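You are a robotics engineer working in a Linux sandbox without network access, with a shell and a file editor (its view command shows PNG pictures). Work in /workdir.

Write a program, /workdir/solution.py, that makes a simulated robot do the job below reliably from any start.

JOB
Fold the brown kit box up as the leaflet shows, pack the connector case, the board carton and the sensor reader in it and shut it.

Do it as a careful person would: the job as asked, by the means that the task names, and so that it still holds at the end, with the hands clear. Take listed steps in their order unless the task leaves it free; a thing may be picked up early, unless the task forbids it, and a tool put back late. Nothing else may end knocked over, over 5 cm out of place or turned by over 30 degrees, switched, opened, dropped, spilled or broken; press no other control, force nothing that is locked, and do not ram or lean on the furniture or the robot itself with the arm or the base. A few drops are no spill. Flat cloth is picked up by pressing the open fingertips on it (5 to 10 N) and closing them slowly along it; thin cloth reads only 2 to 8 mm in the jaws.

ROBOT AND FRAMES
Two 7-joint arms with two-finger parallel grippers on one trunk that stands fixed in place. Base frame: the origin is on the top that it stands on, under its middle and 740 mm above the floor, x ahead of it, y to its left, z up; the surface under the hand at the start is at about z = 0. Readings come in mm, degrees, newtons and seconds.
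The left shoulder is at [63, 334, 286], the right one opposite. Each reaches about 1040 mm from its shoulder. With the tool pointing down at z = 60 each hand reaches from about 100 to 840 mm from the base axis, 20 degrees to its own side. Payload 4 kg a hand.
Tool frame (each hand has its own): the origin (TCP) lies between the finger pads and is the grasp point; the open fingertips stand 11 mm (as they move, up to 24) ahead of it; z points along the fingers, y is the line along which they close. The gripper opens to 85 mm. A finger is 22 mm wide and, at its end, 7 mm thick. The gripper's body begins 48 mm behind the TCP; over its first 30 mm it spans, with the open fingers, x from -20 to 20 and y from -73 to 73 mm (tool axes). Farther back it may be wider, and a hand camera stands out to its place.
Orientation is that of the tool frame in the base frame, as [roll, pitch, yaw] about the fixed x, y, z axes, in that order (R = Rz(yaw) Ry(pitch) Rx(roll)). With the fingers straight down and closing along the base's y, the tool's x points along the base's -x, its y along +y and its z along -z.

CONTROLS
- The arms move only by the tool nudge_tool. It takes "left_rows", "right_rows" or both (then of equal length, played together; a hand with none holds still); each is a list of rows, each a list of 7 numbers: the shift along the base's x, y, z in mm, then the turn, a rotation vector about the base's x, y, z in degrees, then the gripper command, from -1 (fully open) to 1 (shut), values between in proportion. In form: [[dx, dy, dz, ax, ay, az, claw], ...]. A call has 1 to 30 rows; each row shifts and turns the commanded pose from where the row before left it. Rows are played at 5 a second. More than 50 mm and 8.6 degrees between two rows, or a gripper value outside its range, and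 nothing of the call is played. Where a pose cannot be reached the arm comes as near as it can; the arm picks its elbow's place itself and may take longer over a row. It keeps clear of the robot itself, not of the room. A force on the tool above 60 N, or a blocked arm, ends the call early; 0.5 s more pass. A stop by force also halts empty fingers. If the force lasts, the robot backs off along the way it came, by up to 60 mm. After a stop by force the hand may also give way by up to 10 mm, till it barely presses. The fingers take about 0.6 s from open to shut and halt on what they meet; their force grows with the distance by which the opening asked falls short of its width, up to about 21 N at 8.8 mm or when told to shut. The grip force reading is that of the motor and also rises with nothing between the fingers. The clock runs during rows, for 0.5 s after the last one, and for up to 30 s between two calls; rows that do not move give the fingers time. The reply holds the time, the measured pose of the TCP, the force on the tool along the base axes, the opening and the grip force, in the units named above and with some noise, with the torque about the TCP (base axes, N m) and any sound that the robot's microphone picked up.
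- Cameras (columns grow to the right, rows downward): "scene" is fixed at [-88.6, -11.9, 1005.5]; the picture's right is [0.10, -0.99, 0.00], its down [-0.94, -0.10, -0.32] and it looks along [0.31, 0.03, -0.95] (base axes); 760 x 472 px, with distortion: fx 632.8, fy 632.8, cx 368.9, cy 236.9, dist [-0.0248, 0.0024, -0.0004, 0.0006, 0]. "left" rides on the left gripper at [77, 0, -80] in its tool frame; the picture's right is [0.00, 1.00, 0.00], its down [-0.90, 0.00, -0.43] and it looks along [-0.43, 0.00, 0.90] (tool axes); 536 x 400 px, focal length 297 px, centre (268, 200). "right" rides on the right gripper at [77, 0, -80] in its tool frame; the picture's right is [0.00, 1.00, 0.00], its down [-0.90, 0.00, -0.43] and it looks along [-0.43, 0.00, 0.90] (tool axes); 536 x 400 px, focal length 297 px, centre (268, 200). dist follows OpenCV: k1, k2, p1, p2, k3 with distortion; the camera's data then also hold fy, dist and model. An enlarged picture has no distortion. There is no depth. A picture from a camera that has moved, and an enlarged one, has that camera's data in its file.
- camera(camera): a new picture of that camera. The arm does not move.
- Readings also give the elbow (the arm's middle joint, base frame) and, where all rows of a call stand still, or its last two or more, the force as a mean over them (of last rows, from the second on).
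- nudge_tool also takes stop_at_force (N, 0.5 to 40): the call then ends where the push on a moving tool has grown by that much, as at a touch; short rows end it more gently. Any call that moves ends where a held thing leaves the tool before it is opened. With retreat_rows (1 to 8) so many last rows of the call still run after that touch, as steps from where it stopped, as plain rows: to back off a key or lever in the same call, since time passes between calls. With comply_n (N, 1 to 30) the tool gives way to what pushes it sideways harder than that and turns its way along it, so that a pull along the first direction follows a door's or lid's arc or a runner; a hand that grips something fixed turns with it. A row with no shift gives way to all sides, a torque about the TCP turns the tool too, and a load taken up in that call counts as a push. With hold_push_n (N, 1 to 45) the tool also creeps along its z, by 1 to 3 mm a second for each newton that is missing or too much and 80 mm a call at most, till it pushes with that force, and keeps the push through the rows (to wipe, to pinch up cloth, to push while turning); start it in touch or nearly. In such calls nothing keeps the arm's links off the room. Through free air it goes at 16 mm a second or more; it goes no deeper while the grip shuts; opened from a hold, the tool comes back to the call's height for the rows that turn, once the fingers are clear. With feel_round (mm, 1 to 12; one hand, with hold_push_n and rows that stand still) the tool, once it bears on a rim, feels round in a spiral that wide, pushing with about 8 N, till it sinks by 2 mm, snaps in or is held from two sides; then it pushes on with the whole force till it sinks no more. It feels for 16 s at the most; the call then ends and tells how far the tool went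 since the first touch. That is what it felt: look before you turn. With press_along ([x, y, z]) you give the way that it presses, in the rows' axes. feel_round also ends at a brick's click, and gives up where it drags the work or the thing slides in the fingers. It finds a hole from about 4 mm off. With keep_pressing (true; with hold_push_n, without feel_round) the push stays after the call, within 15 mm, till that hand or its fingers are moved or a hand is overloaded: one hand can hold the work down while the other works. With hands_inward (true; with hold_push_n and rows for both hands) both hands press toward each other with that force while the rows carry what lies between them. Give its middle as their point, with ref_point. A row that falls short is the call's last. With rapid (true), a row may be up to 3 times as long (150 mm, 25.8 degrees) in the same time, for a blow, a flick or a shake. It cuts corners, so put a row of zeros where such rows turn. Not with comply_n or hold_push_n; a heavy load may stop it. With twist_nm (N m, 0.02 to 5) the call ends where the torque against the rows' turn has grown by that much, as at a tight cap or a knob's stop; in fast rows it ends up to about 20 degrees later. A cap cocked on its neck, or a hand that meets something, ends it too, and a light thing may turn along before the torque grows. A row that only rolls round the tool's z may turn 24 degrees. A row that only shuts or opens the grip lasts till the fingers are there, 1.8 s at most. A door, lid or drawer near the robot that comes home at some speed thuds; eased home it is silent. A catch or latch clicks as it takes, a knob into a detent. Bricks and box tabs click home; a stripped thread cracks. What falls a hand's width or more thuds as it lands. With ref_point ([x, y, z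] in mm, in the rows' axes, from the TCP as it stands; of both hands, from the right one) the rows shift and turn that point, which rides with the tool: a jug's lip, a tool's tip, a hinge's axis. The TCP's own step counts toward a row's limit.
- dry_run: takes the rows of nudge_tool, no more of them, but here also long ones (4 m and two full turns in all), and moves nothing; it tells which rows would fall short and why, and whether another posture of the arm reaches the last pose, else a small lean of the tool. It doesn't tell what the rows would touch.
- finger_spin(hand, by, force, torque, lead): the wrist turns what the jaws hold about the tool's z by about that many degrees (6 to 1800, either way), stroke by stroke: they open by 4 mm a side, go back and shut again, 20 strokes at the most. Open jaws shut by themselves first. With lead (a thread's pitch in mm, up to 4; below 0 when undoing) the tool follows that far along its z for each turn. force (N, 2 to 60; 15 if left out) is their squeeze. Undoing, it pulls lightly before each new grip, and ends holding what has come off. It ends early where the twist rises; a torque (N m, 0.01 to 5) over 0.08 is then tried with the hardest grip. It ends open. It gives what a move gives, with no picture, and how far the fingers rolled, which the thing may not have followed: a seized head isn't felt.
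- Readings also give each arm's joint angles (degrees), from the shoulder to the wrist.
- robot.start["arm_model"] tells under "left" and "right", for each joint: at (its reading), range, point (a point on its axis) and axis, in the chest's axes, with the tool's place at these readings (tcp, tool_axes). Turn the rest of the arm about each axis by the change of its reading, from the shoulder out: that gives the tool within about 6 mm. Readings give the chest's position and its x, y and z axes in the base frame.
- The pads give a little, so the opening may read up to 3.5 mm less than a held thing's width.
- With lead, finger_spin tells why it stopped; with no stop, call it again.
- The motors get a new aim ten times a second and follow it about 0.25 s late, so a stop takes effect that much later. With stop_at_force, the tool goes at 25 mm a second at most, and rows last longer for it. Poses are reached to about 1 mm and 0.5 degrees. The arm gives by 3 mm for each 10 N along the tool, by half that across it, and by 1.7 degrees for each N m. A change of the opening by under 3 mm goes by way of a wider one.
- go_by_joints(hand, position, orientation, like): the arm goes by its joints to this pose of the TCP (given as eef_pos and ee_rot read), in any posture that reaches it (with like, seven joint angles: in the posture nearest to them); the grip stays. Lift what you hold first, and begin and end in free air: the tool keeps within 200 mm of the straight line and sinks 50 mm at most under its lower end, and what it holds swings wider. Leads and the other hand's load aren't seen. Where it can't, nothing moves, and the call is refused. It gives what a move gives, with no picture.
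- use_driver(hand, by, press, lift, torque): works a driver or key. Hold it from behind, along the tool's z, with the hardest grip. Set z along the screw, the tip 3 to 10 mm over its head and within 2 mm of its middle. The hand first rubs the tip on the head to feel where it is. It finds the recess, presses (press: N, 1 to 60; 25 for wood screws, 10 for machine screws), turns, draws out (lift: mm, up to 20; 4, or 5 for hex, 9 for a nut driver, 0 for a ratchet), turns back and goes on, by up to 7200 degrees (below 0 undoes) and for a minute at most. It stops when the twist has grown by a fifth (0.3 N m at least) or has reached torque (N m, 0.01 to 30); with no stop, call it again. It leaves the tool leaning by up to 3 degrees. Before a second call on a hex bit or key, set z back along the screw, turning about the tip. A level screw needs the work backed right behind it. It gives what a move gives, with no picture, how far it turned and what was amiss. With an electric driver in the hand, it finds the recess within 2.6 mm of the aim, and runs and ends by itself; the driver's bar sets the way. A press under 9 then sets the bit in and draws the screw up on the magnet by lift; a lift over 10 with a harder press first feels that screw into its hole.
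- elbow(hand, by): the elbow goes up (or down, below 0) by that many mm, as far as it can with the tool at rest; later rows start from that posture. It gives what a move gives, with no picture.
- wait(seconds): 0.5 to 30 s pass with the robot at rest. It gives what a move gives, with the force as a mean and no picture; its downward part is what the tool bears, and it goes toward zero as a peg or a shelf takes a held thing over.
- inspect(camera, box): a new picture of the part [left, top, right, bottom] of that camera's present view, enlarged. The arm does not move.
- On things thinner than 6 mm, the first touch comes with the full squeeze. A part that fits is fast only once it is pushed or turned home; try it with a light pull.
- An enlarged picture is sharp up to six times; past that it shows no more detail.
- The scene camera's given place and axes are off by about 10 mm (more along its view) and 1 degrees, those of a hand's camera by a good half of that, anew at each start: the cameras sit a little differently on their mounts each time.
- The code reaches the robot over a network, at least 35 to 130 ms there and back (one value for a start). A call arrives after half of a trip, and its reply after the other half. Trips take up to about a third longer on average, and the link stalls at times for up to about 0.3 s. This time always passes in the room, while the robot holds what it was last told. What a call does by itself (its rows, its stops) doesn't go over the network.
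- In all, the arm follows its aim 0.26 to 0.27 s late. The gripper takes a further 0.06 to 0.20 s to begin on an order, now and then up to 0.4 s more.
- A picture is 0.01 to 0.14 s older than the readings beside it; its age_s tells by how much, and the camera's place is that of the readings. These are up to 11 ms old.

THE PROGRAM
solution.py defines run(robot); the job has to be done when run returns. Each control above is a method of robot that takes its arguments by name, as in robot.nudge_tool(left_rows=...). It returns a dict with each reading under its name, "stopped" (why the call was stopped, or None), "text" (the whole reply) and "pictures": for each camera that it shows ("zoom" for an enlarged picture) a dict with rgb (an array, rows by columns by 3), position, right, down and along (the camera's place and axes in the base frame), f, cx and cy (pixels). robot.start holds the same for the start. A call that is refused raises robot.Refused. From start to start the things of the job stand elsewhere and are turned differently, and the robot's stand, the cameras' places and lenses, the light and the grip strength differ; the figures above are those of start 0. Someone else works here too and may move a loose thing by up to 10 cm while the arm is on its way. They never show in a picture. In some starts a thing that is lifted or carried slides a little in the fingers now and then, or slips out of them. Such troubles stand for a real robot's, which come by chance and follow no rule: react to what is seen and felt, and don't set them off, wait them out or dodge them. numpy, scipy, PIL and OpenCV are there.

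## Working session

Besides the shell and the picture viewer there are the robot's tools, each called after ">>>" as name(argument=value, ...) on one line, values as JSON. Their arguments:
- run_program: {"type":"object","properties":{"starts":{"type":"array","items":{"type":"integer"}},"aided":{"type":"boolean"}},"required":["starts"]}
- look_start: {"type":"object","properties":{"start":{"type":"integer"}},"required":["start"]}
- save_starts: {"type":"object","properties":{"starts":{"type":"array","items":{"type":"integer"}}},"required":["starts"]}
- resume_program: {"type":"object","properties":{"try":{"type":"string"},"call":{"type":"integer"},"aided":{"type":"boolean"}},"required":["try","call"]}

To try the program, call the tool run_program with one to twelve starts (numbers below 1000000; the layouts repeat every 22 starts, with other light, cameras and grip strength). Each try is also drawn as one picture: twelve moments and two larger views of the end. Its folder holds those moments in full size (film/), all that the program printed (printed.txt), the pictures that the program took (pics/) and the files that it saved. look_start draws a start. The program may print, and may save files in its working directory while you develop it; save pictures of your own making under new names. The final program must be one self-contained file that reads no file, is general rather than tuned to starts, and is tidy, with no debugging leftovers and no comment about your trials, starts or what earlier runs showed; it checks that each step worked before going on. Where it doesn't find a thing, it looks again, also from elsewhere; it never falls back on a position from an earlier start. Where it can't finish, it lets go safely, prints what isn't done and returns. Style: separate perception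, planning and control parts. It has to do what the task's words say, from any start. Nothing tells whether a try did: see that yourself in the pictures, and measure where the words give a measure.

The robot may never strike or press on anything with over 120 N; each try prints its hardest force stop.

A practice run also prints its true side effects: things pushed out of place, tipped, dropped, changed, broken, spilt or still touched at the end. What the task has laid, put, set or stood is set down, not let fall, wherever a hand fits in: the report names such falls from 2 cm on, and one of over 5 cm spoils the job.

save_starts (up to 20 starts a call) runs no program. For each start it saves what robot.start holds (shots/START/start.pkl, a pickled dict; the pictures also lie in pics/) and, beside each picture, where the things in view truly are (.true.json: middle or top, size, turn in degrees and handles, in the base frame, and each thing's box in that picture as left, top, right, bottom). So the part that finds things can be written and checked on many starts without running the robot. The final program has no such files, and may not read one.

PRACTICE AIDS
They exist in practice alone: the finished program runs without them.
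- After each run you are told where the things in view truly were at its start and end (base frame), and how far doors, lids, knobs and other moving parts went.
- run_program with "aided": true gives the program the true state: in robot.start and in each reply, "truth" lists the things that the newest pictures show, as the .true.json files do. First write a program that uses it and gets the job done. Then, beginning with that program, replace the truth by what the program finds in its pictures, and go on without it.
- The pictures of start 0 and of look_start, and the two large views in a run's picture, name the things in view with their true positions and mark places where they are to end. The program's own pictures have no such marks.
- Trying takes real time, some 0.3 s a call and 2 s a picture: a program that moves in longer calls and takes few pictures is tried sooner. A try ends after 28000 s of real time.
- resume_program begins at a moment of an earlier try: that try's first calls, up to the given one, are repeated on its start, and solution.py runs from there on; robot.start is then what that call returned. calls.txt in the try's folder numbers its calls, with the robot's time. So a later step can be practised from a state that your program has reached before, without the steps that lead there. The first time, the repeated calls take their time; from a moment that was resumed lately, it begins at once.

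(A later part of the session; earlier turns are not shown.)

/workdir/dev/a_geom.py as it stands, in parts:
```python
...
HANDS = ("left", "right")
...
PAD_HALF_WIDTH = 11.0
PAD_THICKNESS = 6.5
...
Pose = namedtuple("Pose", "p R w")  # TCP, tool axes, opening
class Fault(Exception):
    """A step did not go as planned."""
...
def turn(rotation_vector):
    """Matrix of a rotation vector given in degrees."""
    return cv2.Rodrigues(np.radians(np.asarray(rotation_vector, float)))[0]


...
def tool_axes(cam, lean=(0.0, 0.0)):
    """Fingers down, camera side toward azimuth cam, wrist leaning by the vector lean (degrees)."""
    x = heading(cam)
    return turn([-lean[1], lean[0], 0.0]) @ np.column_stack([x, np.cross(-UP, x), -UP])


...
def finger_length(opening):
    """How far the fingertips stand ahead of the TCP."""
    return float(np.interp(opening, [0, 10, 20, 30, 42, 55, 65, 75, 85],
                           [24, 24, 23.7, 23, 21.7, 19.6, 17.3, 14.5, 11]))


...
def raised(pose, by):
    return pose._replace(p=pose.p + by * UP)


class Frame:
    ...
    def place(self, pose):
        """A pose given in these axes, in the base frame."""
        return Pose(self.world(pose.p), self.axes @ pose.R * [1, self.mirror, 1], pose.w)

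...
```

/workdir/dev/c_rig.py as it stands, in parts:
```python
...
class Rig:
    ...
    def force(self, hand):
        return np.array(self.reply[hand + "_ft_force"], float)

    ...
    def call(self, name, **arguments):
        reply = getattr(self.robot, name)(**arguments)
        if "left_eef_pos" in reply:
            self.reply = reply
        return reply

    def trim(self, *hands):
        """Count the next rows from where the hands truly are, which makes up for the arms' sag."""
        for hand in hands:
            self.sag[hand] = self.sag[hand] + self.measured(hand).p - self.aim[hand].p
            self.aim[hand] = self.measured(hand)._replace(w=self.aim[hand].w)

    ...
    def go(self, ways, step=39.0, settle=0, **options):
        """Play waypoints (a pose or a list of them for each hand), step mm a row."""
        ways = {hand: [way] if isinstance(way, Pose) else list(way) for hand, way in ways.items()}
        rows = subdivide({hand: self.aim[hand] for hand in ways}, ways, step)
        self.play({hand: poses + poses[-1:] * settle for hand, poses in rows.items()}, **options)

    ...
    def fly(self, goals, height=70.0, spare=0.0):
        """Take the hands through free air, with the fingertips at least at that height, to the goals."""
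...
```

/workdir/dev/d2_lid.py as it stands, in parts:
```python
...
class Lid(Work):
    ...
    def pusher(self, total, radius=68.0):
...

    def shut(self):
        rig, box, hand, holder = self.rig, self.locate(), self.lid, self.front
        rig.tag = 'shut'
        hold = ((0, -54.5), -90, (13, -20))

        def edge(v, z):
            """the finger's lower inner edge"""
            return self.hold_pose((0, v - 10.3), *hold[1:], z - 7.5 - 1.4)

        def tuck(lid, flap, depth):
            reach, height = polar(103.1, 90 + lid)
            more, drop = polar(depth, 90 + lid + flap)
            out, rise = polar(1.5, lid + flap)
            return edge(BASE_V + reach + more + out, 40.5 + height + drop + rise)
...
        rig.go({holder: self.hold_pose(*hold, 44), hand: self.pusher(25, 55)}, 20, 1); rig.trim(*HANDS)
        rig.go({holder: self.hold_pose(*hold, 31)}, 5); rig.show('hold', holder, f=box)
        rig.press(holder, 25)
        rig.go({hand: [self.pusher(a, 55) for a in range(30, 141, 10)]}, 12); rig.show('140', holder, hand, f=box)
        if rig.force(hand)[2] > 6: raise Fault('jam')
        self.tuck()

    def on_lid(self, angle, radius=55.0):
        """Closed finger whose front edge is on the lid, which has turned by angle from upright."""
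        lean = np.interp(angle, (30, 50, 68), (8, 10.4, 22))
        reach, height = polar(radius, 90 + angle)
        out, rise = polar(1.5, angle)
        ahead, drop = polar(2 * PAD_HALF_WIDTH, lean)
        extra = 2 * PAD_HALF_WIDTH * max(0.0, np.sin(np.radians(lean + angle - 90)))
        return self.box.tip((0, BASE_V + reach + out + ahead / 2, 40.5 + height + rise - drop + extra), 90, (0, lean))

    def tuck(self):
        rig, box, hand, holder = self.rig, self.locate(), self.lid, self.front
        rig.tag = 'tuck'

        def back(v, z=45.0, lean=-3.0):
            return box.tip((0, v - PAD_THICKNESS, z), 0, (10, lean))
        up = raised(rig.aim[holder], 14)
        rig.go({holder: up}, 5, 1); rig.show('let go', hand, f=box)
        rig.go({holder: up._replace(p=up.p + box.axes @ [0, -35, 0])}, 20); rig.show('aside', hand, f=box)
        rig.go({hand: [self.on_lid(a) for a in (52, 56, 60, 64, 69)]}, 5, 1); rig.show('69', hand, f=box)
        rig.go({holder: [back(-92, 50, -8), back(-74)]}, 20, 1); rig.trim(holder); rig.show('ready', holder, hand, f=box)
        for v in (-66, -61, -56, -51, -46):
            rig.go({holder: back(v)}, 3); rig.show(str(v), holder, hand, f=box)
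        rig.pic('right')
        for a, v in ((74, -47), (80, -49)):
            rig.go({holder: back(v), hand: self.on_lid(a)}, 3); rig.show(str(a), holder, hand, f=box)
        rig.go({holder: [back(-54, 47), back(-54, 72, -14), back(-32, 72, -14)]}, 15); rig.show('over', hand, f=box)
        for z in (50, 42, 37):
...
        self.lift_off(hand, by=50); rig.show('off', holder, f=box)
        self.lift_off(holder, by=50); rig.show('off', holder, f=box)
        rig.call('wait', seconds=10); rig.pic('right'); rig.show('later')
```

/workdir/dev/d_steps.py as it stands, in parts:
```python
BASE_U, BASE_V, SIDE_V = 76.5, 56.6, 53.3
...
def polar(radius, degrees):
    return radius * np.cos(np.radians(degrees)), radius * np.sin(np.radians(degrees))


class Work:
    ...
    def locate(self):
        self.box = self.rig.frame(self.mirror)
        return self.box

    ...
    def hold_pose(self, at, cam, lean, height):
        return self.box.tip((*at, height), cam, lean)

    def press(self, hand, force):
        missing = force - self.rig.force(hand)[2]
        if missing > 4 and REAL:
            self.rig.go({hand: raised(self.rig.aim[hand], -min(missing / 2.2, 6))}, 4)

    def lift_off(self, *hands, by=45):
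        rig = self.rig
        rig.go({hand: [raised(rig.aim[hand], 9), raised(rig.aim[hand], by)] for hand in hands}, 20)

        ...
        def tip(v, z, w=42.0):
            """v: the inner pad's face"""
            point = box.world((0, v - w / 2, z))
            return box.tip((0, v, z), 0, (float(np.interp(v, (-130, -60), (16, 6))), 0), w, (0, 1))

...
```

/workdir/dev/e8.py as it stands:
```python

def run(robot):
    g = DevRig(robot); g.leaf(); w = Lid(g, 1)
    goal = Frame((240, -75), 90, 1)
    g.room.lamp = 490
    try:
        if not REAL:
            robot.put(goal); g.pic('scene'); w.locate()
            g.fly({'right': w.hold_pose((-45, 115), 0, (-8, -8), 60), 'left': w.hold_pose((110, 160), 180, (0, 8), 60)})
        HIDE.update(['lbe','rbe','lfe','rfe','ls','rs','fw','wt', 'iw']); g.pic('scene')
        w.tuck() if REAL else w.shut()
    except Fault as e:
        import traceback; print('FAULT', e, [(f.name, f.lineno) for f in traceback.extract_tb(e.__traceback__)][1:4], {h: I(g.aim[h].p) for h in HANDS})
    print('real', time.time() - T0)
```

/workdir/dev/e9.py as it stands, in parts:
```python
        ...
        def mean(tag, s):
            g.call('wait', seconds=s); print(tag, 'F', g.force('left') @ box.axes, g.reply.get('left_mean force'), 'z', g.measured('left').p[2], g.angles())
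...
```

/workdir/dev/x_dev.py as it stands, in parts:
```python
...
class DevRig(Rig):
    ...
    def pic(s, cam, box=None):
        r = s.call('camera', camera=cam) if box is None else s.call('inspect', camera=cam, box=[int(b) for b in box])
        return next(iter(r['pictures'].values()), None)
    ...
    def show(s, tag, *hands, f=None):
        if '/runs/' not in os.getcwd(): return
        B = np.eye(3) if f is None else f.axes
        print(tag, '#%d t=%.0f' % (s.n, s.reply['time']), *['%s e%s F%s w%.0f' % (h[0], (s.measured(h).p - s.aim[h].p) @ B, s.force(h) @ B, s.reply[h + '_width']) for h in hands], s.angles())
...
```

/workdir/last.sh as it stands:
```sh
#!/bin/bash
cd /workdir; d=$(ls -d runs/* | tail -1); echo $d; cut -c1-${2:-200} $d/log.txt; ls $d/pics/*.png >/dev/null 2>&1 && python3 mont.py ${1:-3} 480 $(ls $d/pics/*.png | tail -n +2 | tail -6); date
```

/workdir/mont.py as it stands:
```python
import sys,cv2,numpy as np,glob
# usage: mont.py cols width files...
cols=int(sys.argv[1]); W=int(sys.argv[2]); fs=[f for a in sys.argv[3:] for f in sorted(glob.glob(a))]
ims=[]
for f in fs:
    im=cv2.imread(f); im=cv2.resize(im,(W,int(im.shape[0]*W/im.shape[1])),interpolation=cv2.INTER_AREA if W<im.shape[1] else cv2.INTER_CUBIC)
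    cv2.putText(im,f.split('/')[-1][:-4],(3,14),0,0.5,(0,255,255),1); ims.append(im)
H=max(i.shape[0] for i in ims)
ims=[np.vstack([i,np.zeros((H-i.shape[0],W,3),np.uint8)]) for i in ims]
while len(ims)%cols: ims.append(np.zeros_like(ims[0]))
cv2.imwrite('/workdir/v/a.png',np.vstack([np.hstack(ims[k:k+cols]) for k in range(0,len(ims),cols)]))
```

>>> resume_program(try="048_start6", call=183, aided=true)

```text
start 6: the program ran to its end; ended at 476 s after 21 calls; force stops 0; side effects: kit box flap is still touched; picture: runs/049_start6/film.png
truly, at the start (base frame, mm): brown kit box middle [146.0, 22.0, 2.0], turned -80.0 degrees; connector case middle [3.0, 176.0, 9.0], turned -16.0 degrees; brown kit box inside top [147.0, 22.0, 3.0], turned -80.0 degrees; board carton middle [238.0, 309.0, 9.0], turned 127.0 degrees; sensor reader middle [267.0, -304.0, 9.0], turned -68.0 degrees; box leaflet middle [483.0, -78.0, 133.0], turned -97.0 degrees; brown kit box right lid wing middle [308.0, -38.0, 2.0], turned to 0.0 degrees (shut 90.0, open 0.0); brown kit box lid flap middle [357.0, 57.0, 2.0], turned to 0.0 degrees (shut 90.0, open 0.0); brown kit box lid middle [291.0, 46.0, 2.0], turned to -0.0 degrees (shut 90.0, open 0.0); brown kit box right back ear middle [236.0, -60.0, 2.0], turned to 0.0 degrees (shut 90.0, open 0.0); brown kit box back wall middle [221.0, 35.0, 2.0], turned to -0.0 degrees (shut 90.0, open 0.0); brown kit box left lid wing middle [279.0, 132.0, 2.0], turned to 0.0 degrees (shut 90.0, open 0.0); brown kit box right side middle [162.0, -73.0, 2.0], turned to 0.0 degrees (shut 90.0, open 0.0); hub hood middle [245.0, 725.0, 40.0], turned -90.0 degrees; brown kit box left back ear middle [204.0, 129.0, 2.0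], turned to 0.0 degrees (shut 90.0, open 0.0)
truly, at the end (base frame, mm): brown kit box middle [235.0, -80.0, 3.0], turned -1.0 degrees; connector case middle [3.0, 176.0, 9.0], turned -16.0 degrees; board carton middle [238.0, 309.0, 9.0], turned 127.0 degrees; sensor reader middle [267.0, -304.0, 9.0], turned -68.0 degrees; brown kit box lid flap middle [235.0, -127.0, 93.0], turned to -5.0 degrees (shut 90.0, open 0.0); brown kit box lid middle [236.0, -67.0, 64.0], turned to 71.3 degrees (shut 90.0, open 0.0); brown kit box wall top middle [234.0, -135.0, 41.0], turned to 80.1 degrees (shut 90.0, open 0.0); brown kit box inner wall middle [235.0, -130.0, 23.0], turned to 98.7 degrees (shut 90.0, open 0.0); brown kit box front wall middle [234.0, -137.0, 21.0], turned to 89.3 degrees (shut 90.0, open 0.0); brown kit box right lid wing middle [308.0, -76.0, 52.0], turned to 86.2 degrees (shut 90.0, open 0.0); brown kit box back wall middle [236.0, -22.0, 24.0], turned to 83.0 degrees (shut 90.0, open 0.0); brown kit box right front ear middle [287.0, -135.0, 21.0], turned to 89.5 degrees (shut 90.0, open 0.0); brown kit box left lid wing middle [163.0, -73.0, 52.0], turned to 87.2 degrees (shut 90.0, open 0.0); brown kit box right back ear middle [291.0, -28.0, 24.0], turned to 88.9 degrees (shut 90.0, open 0.0); brown kit box right side middle [312.0, -82.0, 22.0], turned to 88.9 degrees (shut 90.0, open 0.0); brown kit box left side middle [159.0, -79.0, 22.0], turned to 88.9 degrees (shut 90.0, open 0.0)
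truly, parts that move: brown kit box right lid wing turns from 90 (shut) to 0 (open) degrees: 0 at the start, 0 to 90.4 on the way, 86.2 at the end; brown kit box lid flap turns from 90 (shut) to 0 (open) degrees: 0 at the start, -38.4 to 115.7 on the way, -5 at the end; brown kit box lid turns from 90 (shut) to 0 (open) degrees: -0 at the start, -1.2 to 92.6 on the way, 71.3 at the end; brown kit box right back ear turns from 90 (shut) to 0 (open) degrees: 0 at the start, 0 to 90.1 on the way, 88.9 at the end; brown kit box back wall turns from 90 (shut) to 0 (open) degrees: -0 at the start, -0.3 to 90.7 on the way, 83 at the end; brown kit box left lid wing turns from 90 (shut) to 0 (open) degrees: 0 at the start, 0 to 165.2 on the way, 87.2 at the end; brown kit box right side turns from 90 (shut) to 0 (open) degrees: 0 at the start, 0 to 90 on the way, 88.9 at the end; brown kit box left back ear turns from 90 (shut) to 0 (open) degrees: 0 at the start, 0 to 90.1 on the way, 88.6 at the end
```

```bash
cd /workdir; ./last.sh | grep -v '^  !'
```

```text
runs/049_start6
let go #2 t=442 l e[-0.1 -0.1  0.4] F[0.1 0.7 1.4] w0 bw=91 llw=87 l=49 lf=48 rlw=86 | 237 -72 2 y-2 t0
aside #3 t=443 l e[-0.1  0.2  0.4] F[0.  1.5 1.7] w0 bw=91 llw=87 l=49 lf=48 rlw=86 | 237 -72 2 y-2 t0
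69 #4 t=445 l e[-0.5 -0.3 -0.2] F[0.3 0.2 2.5] w0 bw=91 llw=87 l=64 lf=48 rlw=86 | 235 -80 2 y-2 t0
ready #5 t=448 r e[0. 0. 0.] F[ 1.9 -3.6 -1.3] w0 l e[-0.3  0.9  1.5] F[-1.2  4.   4.2] w0 bw=90 llw=87 l=62 lf=62 rlw=86 | 235 -81 2 y-2 t0
-66 #6 t=450 r e[-1.5  0.3 -0.8] F[ 0.8 -4.9 -2.1] w0 l e[-0.5  1.5  3. ] F[-0.8  6.   8.8] w0 bw=91 llw=87 l=59 lf=86 rlw=86 | 235 -81 2 y-2 t0
-61 #7 t=451 r e[-1.5 -2.4 -0.8] F[ -1.  -10.9  -0.8] w0 l e[-0.3  3.5  2.9] F[-0.9 10.2 10.7] w0 bw=88 llw=87 l=62 lf=86 rlw=86 | 235 -81 1 y-2 t0
-56 #8 t=452 r e[-1.3 -4.7 -0.9] F[  0.4 -14.9  -0.8] w0 l e[-0.3  5.7  2.9] F[ 0.1 14.9 12.6] w0 bw=84 llw=87 l=65 lf=87 rlw=86 | 235 -81 1 y-2 t0
-51 #9 t=453 r e[-1.6 -7.  -1. ] F[  3.5 -19.2   1.1] w0 l e[-0.5  7.9  2.9] F[-0.9 19.4 12.9] w0 bw=81 llw=87 l=68 lf=88 rlw=86 | 235 -81 2 y-2 t0
-46 #10 t=454 r e[-1.8 -9.2  0.3] F[  1.8 -27.    6.1] w0 l e[-0.6  9.6  3.5] F[-0.9 21.8 15.3] w0 bw=81 llw=87 l=68 lf=90 rlw=86 | 235 -80 3 y-2 t2
74 #12 t=456 r e[-1.  -2.2 -1.3] F[ 0.7 -9.  -2.6] w0 l e[-0.2  2.1  2.3] F[-0.5  8.1  9.5] w0 bw=85 llw=87 l=71 lf=116 rlw=86 | 235 -80 1 y-1 t0
80 #13 t=457 r e[-0.7 -1.5 -2.5] F[-0.1 -7.4  1.2] w0 l e[-0.4  2.5  4.6] F[-0.5  8.6 12.6] w0 bw=86 llw=87 l=70 lf=115 rlw=86 | 235 -80 1 y-1 t0
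over #14 t=458 l e[-0.2 -0.8  1.5] F[1.  0.1 3.3] w0 bw=91 llw=87 l=73 lf=61 rlw=86 | 235 -80 2 y-1 t0
press #15 t=460 r e[-0.4 -0.3  1.1] F[0.7 0.1 3.2] w0 bw=91 llw=87 l=83 lf=46 rlw=87 | 235 -80 2 y-1 t0
press #16 t=462 r e[-0.5  0.7  2.8] F[-1.3  0.7  8.5] w0 bw=88 llw=87 l=89 lf=12 rlw=87 | 235 -80 2 y-1 t0
press #17 t=463 r e[-0.2  0.7  3.4] F[-0.7  1.3 10.4] w0 bw=88 llw=87 l=92 lf=-36 rlw=87 | 235 -80 2 y-1 t0
off #18 t=464 r e[-0.1  0.8  2.9] F[-0.8  1.8  9.2] w0 bw=88 llw=87 l=92 lf=-38 rlw=87 | 235 -80 2 y-1 t0
off #19 t=466 r e[ 0.8 -1.2  0.9] F[-0.5 -0.9 -0.4] w0 bw=83 llw=87 l=71 lf=-6 rlw=86 | 236 -80 3 y-1 t1
later #21 t=476 bw=83 llw=87 l=71 lf=-5 rlw=86 | 235 -80 3 y-1 t1
real 155.009916305542
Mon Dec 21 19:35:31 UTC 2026
```

View /workdir/v/a.png

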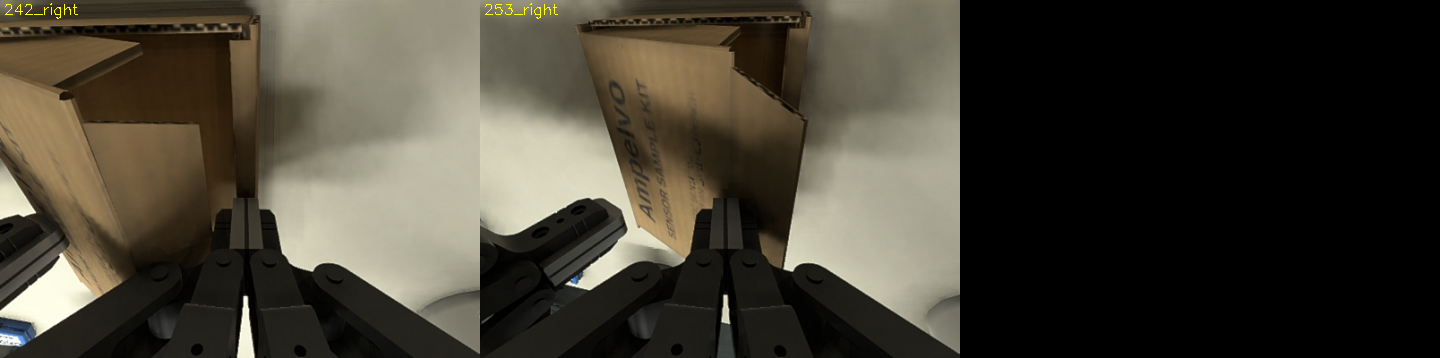

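```bash
cd /workdir
python3 - <<'E'
s=open('dev/d2_lid.py').read()
i=s.index("    def shut(self):"); j=s.index("    def on_lid(")
s=s[:i]+'''    def shut(self):
        rig, box, hand, holder = self.rig, self.locate(), self.lid, self.front
        rig.tag = 'shut'
        hold = ((73, -53.5), 0, (10, -25))
        rig.fly({holder: self.hold_pose(*hold, 60), hand: self.pusher(25, 55)})
        rig.go({holder: self.hold_pose(*hold, 46), hand: self.pusher(25, 55)}, 20, 1); rig.trim(*HANDS)
        rig.go({holder: self.hold_pose(*hold, 33)}, 5); rig.show('hold', holder, f=box)
        rig.press(holder, 22)
        rig.go({hand: [self.pusher(a, 55) for a in range(30, 111, 10)] + [self.on_lid(a) for a in (30, 40, 50)]}, 12); rig.show('140', holder, hand, f=box)
        if rig.force(hand)[2] > 6: raise Fault('jam')
        rig.go({hand: [self.on_lid(a) for a in (56, 62, 69)]}, 6, 1); rig.show('69', holder, hand, f=box)
        self.tuck()

'''+s[j:]
i=s.index("    def tuck(self):")
s=s[:i]+'''    def tuck(self):
        rig, box, hand, holder = self.rig, self.box, self.lid, self.front
        rig.tag = 'tuck'

        def back(v, z=54.0, lean=-10.0, u=0):
            return box.tip((u, v - PAD_THICKNESS, z - 3), 0, (10, lean))
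        rig.go({holder: raised(rig.aim[holder], 15)}, 5); rig.show('let go', hand, f=box)
        rig.go({holder: [back(-80, 52, -20, 73), back(-80), back(-72)]}, 20, 1); rig.trim(holder); rig.show('ready', holder, hand, f=box)
        for v in (-60, -54, -48, -43):
            rig.go({holder: back(v)}, 3); rig.show(str(v), holder, hand, f=box)
        rig.pic('right')
        for a, v, z in ((74, -43.5, 52), (78, -46, 50), (82, -49, 49)):
            rig.go({holder: back(v, z), hand: self.on_lid(a)}, 3); rig.show(str(a), holder, hand, f=box)
        rig.go({holder: [back(-54, 52), back(-54, 72, -14), back(-32, 72, -14)]}, 15); rig.show('over', hand, f=box)
        for z in (52, 44, 39):
            rig.go({holder: back(-32, z, -14)}, 5, 1); rig.show('press', holder, f=box)
        self.lift_off(hand, by=50); rig.show('off', holder, f=box)
        self.lift_off(holder, by=50); rig.show('off', holder, f=box)
        rig.call('wait', seconds=10); rig.pic('right'); rig.show('later')
'''
open('dev/d2_lid.py','w').write(s)
s=open('dev/e8.py').read()
s=s.replace("w.tuck() if REAL else w.shut()","w.shut()")
open('dev/e8.py','w').write(s)
E
./mk.sh a_geom.py b_arm.py c_rig.py x_dev.py d_steps.py d2_lid.py e8.py; python3 fake.py 6 | grep -v swing
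```

```text
  !tuck #25 clear 5 slack 6 | r 66 26 48 137 -55 45 26 l-r row4 2 9
  !tuck #26 clear 7 slack 7 | r 64 30 45 138 -61 44 33 l-r row0 2 9
  !tuck #29 clear 9 slack 17 | l 41 23 -19 126 -18 14 -131 l-r row3 11 8
  !tuck #30 clear 10 slack 6 | r 69 23 51 136 -50 47 21 l-r row0 11 8
real 1.195791244506836
sim time 46
```

>>> resume_program(try="048_start6", call=174, aided=true)

```text
start 6: the program ran to its end; ended at 463 s after 23 calls; force stops 1, the hardest at 70 N; side effects: kit box lid is still touched; picture: runs/050_start6/film.png
truly, at the start (base frame, mm): brown kit box middle [146.0, 22.0, 2.0], turned -80.0 degrees; connector case middle [3.0, 176.0, 9.0], turned -16.0 degrees; brown kit box inside top [147.0, 22.0, 3.0], turned -80.0 degrees; board carton middle [238.0, 309.0, 9.0], turned 127.0 degrees; sensor reader middle [267.0, -304.0, 9.0], turned -68.0 degrees; box leaflet middle [483.0, -78.0, 133.0], turned -97.0 degrees; brown kit box right lid wing middle [308.0, -38.0, 2.0], turned to 0.0 degrees (shut 90.0, open 0.0); brown kit box lid flap middle [357.0, 57.0, 2.0], turned to 0.0 degrees (shut 90.0, open 0.0); brown kit box lid middle [291.0, 46.0, 2.0], turned to -0.0 degrees (shut 90.0, open 0.0); brown kit box right back ear middle [236.0, -60.0, 2.0], turned to 0.0 degrees (shut 90.0, open 0.0); brown kit box back wall middle [221.0, 35.0, 2.0], turned to -0.0 degrees (shut 90.0, open 0.0); brown kit box left lid wing middle [279.0, 132.0, 2.0], turned to 0.0 degrees (shut 90.0, open 0.0); brown kit box right side middle [162.0, -73.0, 2.0], turned to 0.0 degrees (shut 90.0, open 0.0); hub hood middle [245.0, 725.0, 40.0], turned -90.0 degrees; brown kit box left back ear middle [204.0, 129.0,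 2.0], turned to 0.0 degrees (shut 90.0, open 0.0)
truly, at the end (base frame, mm): brown kit box middle [234.0, -76.0, 1.0], turned 4.0 degrees; connector case middle [3.0, 176.0, 9.0], turned -16.0 degrees; board carton middle [238.0, 309.0, 9.0], turned 127.0 degrees; sensor reader middle [267.0, -304.0, 9.0], turned -68.0 degrees; brown kit box lid middle [234.0, -66.0, 55.0], turned to 79.4 degrees (shut 90.0, open 0.0); brown kit box lid flap middle [237.0, -120.0, 54.0], turned to 86.4 degrees (shut 90.0, open 0.0); brown kit box wall top middle [238.0, -130.0, 40.0], turned to 93.5 degrees (shut 90.0, open 0.0); brown kit box back wall middle [230.0, -18.0, 21.0], turned to 84.6 degrees (shut 90.0, open 0.0); brown kit box inner wall middle [238.0, -126.0, 21.0], turned to 85.4 degrees (shut 90.0, open 0.0); brown kit box front wall middle [238.0, -133.0, 21.0], turned to 89.2 degrees (shut 90.0, open 0.0); brown kit box right back ear middle [285.0, -19.0, 21.0], turned to 89.0 degrees (shut 90.0, open 0.0); brown kit box right lid wing middle [307.0, -67.0, 42.0], turned to 86.9 degrees (shut 90.0, open 0.0); brown kit box right front ear middle [290.0, -126.0, 21.0], turned to 89.5 degrees (shut 90.0, open 0.0); brown kit box left lid wing middle [162.0, -77.0, 42.0], turned to 87.1 degrees (shut 90.0, open 0.0); brown kit box right side middle [311.0, -71.0, 21.0], turned to 89.5 degrees (shut 90.0, open 0.0); brown kit box left side middle [158.0, -82.0, 21.0], turned to 89.5 degrees (shut 90.0, open 0.0)
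truly, parts that move: brown kit box right lid wing turns from 90 (shut) to 0 (open) degrees: 0 at the start, 0 to 90.4 on the way, 86.9 at the end; brown kit box lid flap turns from 90 (shut) to 0 (open) degrees: 0 at the start, 0 to 126.6 on the way, 86.4 at the end; brown kit box lid turns from 90 (shut) to 0 (open) degrees: -0 at the start, -1.2 to 79.7 on the way, 79.4 at the end; brown kit box right back ear turns from 90 (shut) to 0 (open) degrees: 0 at the start, 0 to 90.2 on the way, 89 at the end; brown kit box back wall turns from 90 (shut) to 0 (open) degrees: -0 at the start, -0.3 to 90.7 on the way, 84.6 at the end; brown kit box left lid wing turns from 90 (shut) to 0 (open) degrees: 0 at the start, 0 to 165.2 on the way, 87.1 at the end; brown kit box right side turns from 90 (shut) to 0 (open) degrees: 0 at the start, 0 to 90 on the way, 89.5 at the end; brown kit box left back ear turns from 90 (shut) to 0 (open) degrees: 0 at the start, 0 to 90.2 on the way, 89 at the end
```

```bash
cd /workdir; ./last.sh | grep -v '^  !'
```

```text
runs/050_start6
hold #7 t=438 r e[-0.  -1.5  4.1] F[ 1.5 -2.2  9.2] w0 bw=37 llw=87 lf=48 rlw=86 | 237 -71 2 y-2 t0
140 #9 t=445 r e[ 0.9 -1.   3.2] F[-0.7 -3.2 20.6] w0 l e[ 1.7 -1.  -0.9] F[-1.2  0.8  0.8] w0 bw=91 llw=87 l=48 lf=48 rlw=86 | 234 -75 2 y2 t0
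69 #10 t=447 r e[ 1.2 -2.3  2.3] F[ 0.3 -5.9 21.6] w0 l e[ 2.1 -0.9 -0.2] F[-0.3 -0.4  2.6] w0 bw=91 llw=87 l=66 lf=48 rlw=86 | 233 -76 2 y3 t0
let go #11 t=448 l e[ 1.5 -0.3 -1. ] F[0.6 0.4 1.6] w0 bw=91 llw=87 l=67 lf=48 rlw=86 | 233 -75 2 y4 t0
ready #12 t=450 r e[0. 0. 0.] F[ 1.5 -2.3 -0.4] w0 l e[ 1.5 -0.  -0.5] F[-0.2  2.9  2.6] w0 bw=90 llw=87 l=67 lf=52 rlw=86 | 233 -76 2 y3 t0
-60 #13 t=452 r e[-2.3 -3.2 -1.5] F[ -2.1 -10.7  -5.5] w0 l e[1.9 2.9 5.4] F[-1.6 10.8 18.7] w0 bw=91 llw=87 l=58 lf=76 rlw=86 | 234 -77 1 y4 t0
-54 #14 t=453 r e[-2.1 -4.3 -0.8] F[ -1.9 -10.1  -8.6] w0 l e[2.  3.9 7.1] F[-1.8 13.9 21.8] w0 bw=91 llw=87 l=56 lf=86 rlw=86 | 234 -77 1 y4 t0
-48 #15 t=454 r e[ 0.3 -1.2  1.4] F[-0.1 -5.7 -1.3] w0 l e[2.3 1.6 0.8] F[0.3 6.3 6.1] w0 bw=90 llw=87 l=65 lf=110 rlw=86 | 234 -77 2 y4 t0
-43 #16 t=455 r e[-0.  -1.5  1.3] F[ 0.7 -7.5  0.5] w0 l e[2.2 1.7 1. ] F[1.1 7.  7. ] w0 bw=89 llw=87 l=65 lf=127 rlw=86 | 234 -77 2 y4 t0
74 #18 t=457 r e[-0.1 -2.   1.1] F[  0.6 -10.7  -1.6] w0 l e[1.9 1.6 2.7] F[ 0.5  9.7 10.4] w0 bw=90 llw=87 l=66 lf=125 rlw=86 | 234 -77 1 y4 t0
78 #19 t=458 r e[ 0.1 -1.4  0.6] F[ 0.1 -6.9 -5.4] w0 l e[2.2 1.2 3.3] F[-0.6  8.7 15.5] w0 bw=91 llw=87 l=67 lf=123 rlw=86 | 234 -77 1 y4 t0
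82 #20 t=459 r e[ 0.8 -0.2  0.8] F[-0.1 -5.2 -3.9] w0 l e[2.3 1.3 4.8] F[-1.8  7.6 16.1] w0 bw=91 llw=87 l=69 lf=122 rlw=86 | 234 -77 1 y4 t0
over #21 t=460 l e[2.1 4.1 2.6] F[-0.1 12.5 14.1] w0 bw=85 llw=87 l=78 lf=87 rlw=86 | 234 -77 1 y4 t0
press #22 t=462 r e[-0.  -4.6 17.6] F[ -7.4 -19.9  49.9] w0 bw=84 llw=87 l=80 lf=86 rlw=87 | 234 -77 1 y4 t0
  #23 ['stopped in row 2 (right hand): the force on the tool passed its limit at 70 N (the readings are from after the stop)']
FAULT stopped in row 2 (right hand): the force on the tool passed its limit at 70 N (the readings are from after the stop); the commanded pose is now the measured one [('shut', 826), ('tuck', 852), ('
real 245.8880693912506
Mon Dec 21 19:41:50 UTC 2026
```

View /workdir/v/a.png

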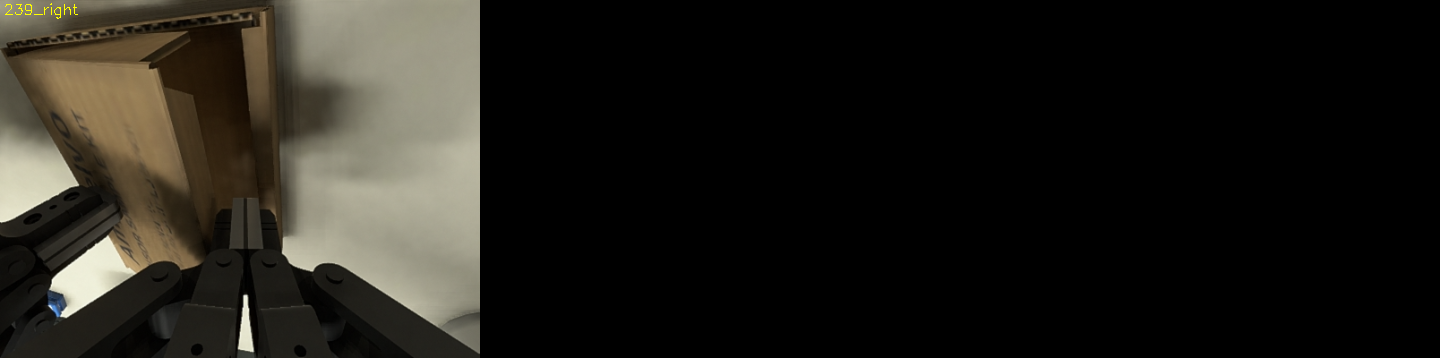

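```bash
cd /workdir
python3 - <<'E'
s=open('dev/d2_lid.py').read()
i=s.index("    def shut(self):")
s=s[:i]+'''    def corner(self, v, z, cam, across, tilt, w, toward, side=0):
        """Pose whose fingertip corner farthest toward (v, z) lies at v, z; side picks the finger on that side in v."""
        R = turn([-tilt, 0, 0]) @ tool_axes(cam, (across, 0))
        ys = [s * y for s in (-1, 1) if side * s * R[1, 1] >= 0 for y in (w / 2, w / 2 + PAD_THICKNESS)]
        corners = np.array([(x, y, finger_length(w)) for x in (-PAD_HALF_WIDTH, PAD_HALF_WIDTH) for y in ys]) @ R.T
        best = corners[np.argmax(corners[:, 1:] @ toward)]
        return self.box.place(Pose(np.array([-corners[:, 0].mean(), v - best[1], z - best[2]]), R, w))

    def shut(self):
        rig, box, hand, holder = self.rig, self.locate(), self.lid, self.front
        rig.tag = 'shut'
        W = 62.0

        def edge(v, z, tilt=-20):
            return self.corner(v, z, -90, 13, tilt, 0, (1, -1))

        def behind(a):
            if a <= 60:
                v, z = polar(143.6, a)
                return self.corner(BASE_V + v - 10, z - 22, 0, 16, 38, W, (-1, 0), -1)
            v, z = polar(np.interp(a, (60, 90), (118, 94)), a)
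            return self.corner(BASE_V + v + 1.5, z + 1.5, 0, 14, 40, W, (-1, 0), -1)

        def on_lid(a, off=0.0):
            v, z = polar(55, 90 + a)
            out, rise = polar(1.5 + off, a)
            return self.corner(BASE_V + v + out, 40.5 + z + rise, 0, 12, 42, W, (-out, -rise), -1)

        def fork(a, off=0.0):
            """rear pad's edge behind the back wall, front pad's edge on the lid"""
            tilt = np.interp(a, (52, 90), (42, 14))
            R = turn([-tilt, 0, 0]) @ tool_axes(0, (12, 0))
            v = 59.0 - W * np.cos(np.radians(tilt))
            z = 40.5 + (BASE_V - v) / np.tan(np.radians(a)) + (1.5 + off) / np.sin(np.radians(a))
            return self.corner(v, z, 0, 12, tilt, W, (0.3, -1), -1)
        rig.fly({holder: edge(-45, 68), hand: behind(28)})
        rig.go({holder: edge(-45, 53), hand: behind(28)}, 20, 1); rig.trim(*HANDS)
        rig.go({holder: edge(-45, 39)}, 5); rig.show('hold', holder, f=box)
        rig.press(holder, 25)
        rig.go({hand: [behind(a) for a in range(30, 91, 10)]}, 12); rig.show('90', holder, hand, f=box)
        rig.go({hand: [on_lid(a) for a in (10, 20, 30, 40, 46)] + [fork(52)]}, 8, 1); rig.show('52', holder, hand, f=box)
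        if rig.force(hand)[2] > 6: raise Fault('jam')
        rig.go({holder: raised(rig.aim[holder], 14)}, 5); rig.show('let go', hand, f=box)
        rig.go({holder: [edge(-64, 60), edge(-64, 113), edge(-43, 113), edge(-43, 104)]}, 20, 1); rig.trim(holder); rig.show('over', holder, hand, f=box)
        for a, z, tilt in ((53, 97, -20), (56, 86, -20), (60, 76, -20), (65, 66, -18), (71, 55, -15), (77, 45, -12)):
            rig.go({holder: edge(-43, z, tilt), hand: fork(a, 0.5)}, 4); rig.show('%d' % a, holder, hand, f=box)
            if a in (65, 77): rig.pic('right')
        rig.go({hand: fork(80)}, 3); rig.show('80', holder, hand, f=box)
        rig.go({holder: edge(-53, 46, -12)}, 3); rig.show('away', holder, hand, f=box)
        rig.go({hand: fork(87)}, 3, 1); rig.show('87', holder, hand, f=box)
        rig.go({holder: [edge(-53, 65, -12), edge(-28, 65, -12)]}, 15)
        for z in (52, 46, 41):
            rig.go({holder: edge(-28, z, -12)}, 5, 1); rig.show('press', holder, f=box)
        self.lift_off(hand, by=50); rig.show('off', holder, f=box)
        self.lift_off(holder, by=50); rig.show('off', holder, f=box)
        rig.call('wait', seconds=10); rig.pic('right'); rig.show('later')
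'''
open('dev/d2_lid.py','w').write(s)
E
./mk.sh a_geom.py b_arm.py c_rig.py x_dev.py d_steps.py d2_lid.py e8.py; python3 fake.py 6
```

```text
  swing  r 192 37 94 | 78 25 5 125 10 21 -83 | dq 0 dt 3.0
  swing  l 350 88 94 | 32 26 -3 122 -11 28 155 | dq 0 dt 3.0
  swing shut r 245 -139 94 | 43 25 31 138 -54 44 -53 | dq 0 dt 3.0
  swing shut l 270 140 120 | 42 15 0 131 0 33 138 | dq 0 dt 3.0
  swing shut l 245 140 94 | -13 35 -19 139 -52 36 51 | dq 0 dt 3.0
  !shut #29 clear 11 slack 9 | r 56 26 33 134 -48 43 -72 l-r row3 13 5
  !shut #30 clear 12 slack 11 | r 54 28 32 134 -51 41 -68 l-r row0 13 6
  !shut #31 clear 11 slack 10 | r 53 29 31 135 -52 40 -67 l-r row1 15 2
  !shut #32 clear 8 slack 10 | r 53 30 30 135 -54 40 -65 l-r row0 15 2
  !shut #33 clear -8 slack 27 | l 5 54 -74 116 -128 -44 79 l-r row3 14 2
  !shut #34 clear -6 slack 11 | r 59 22 36 132 -42 46 -78 l-r row0 15 2
real 1.1746115684509277
sim time 51
```

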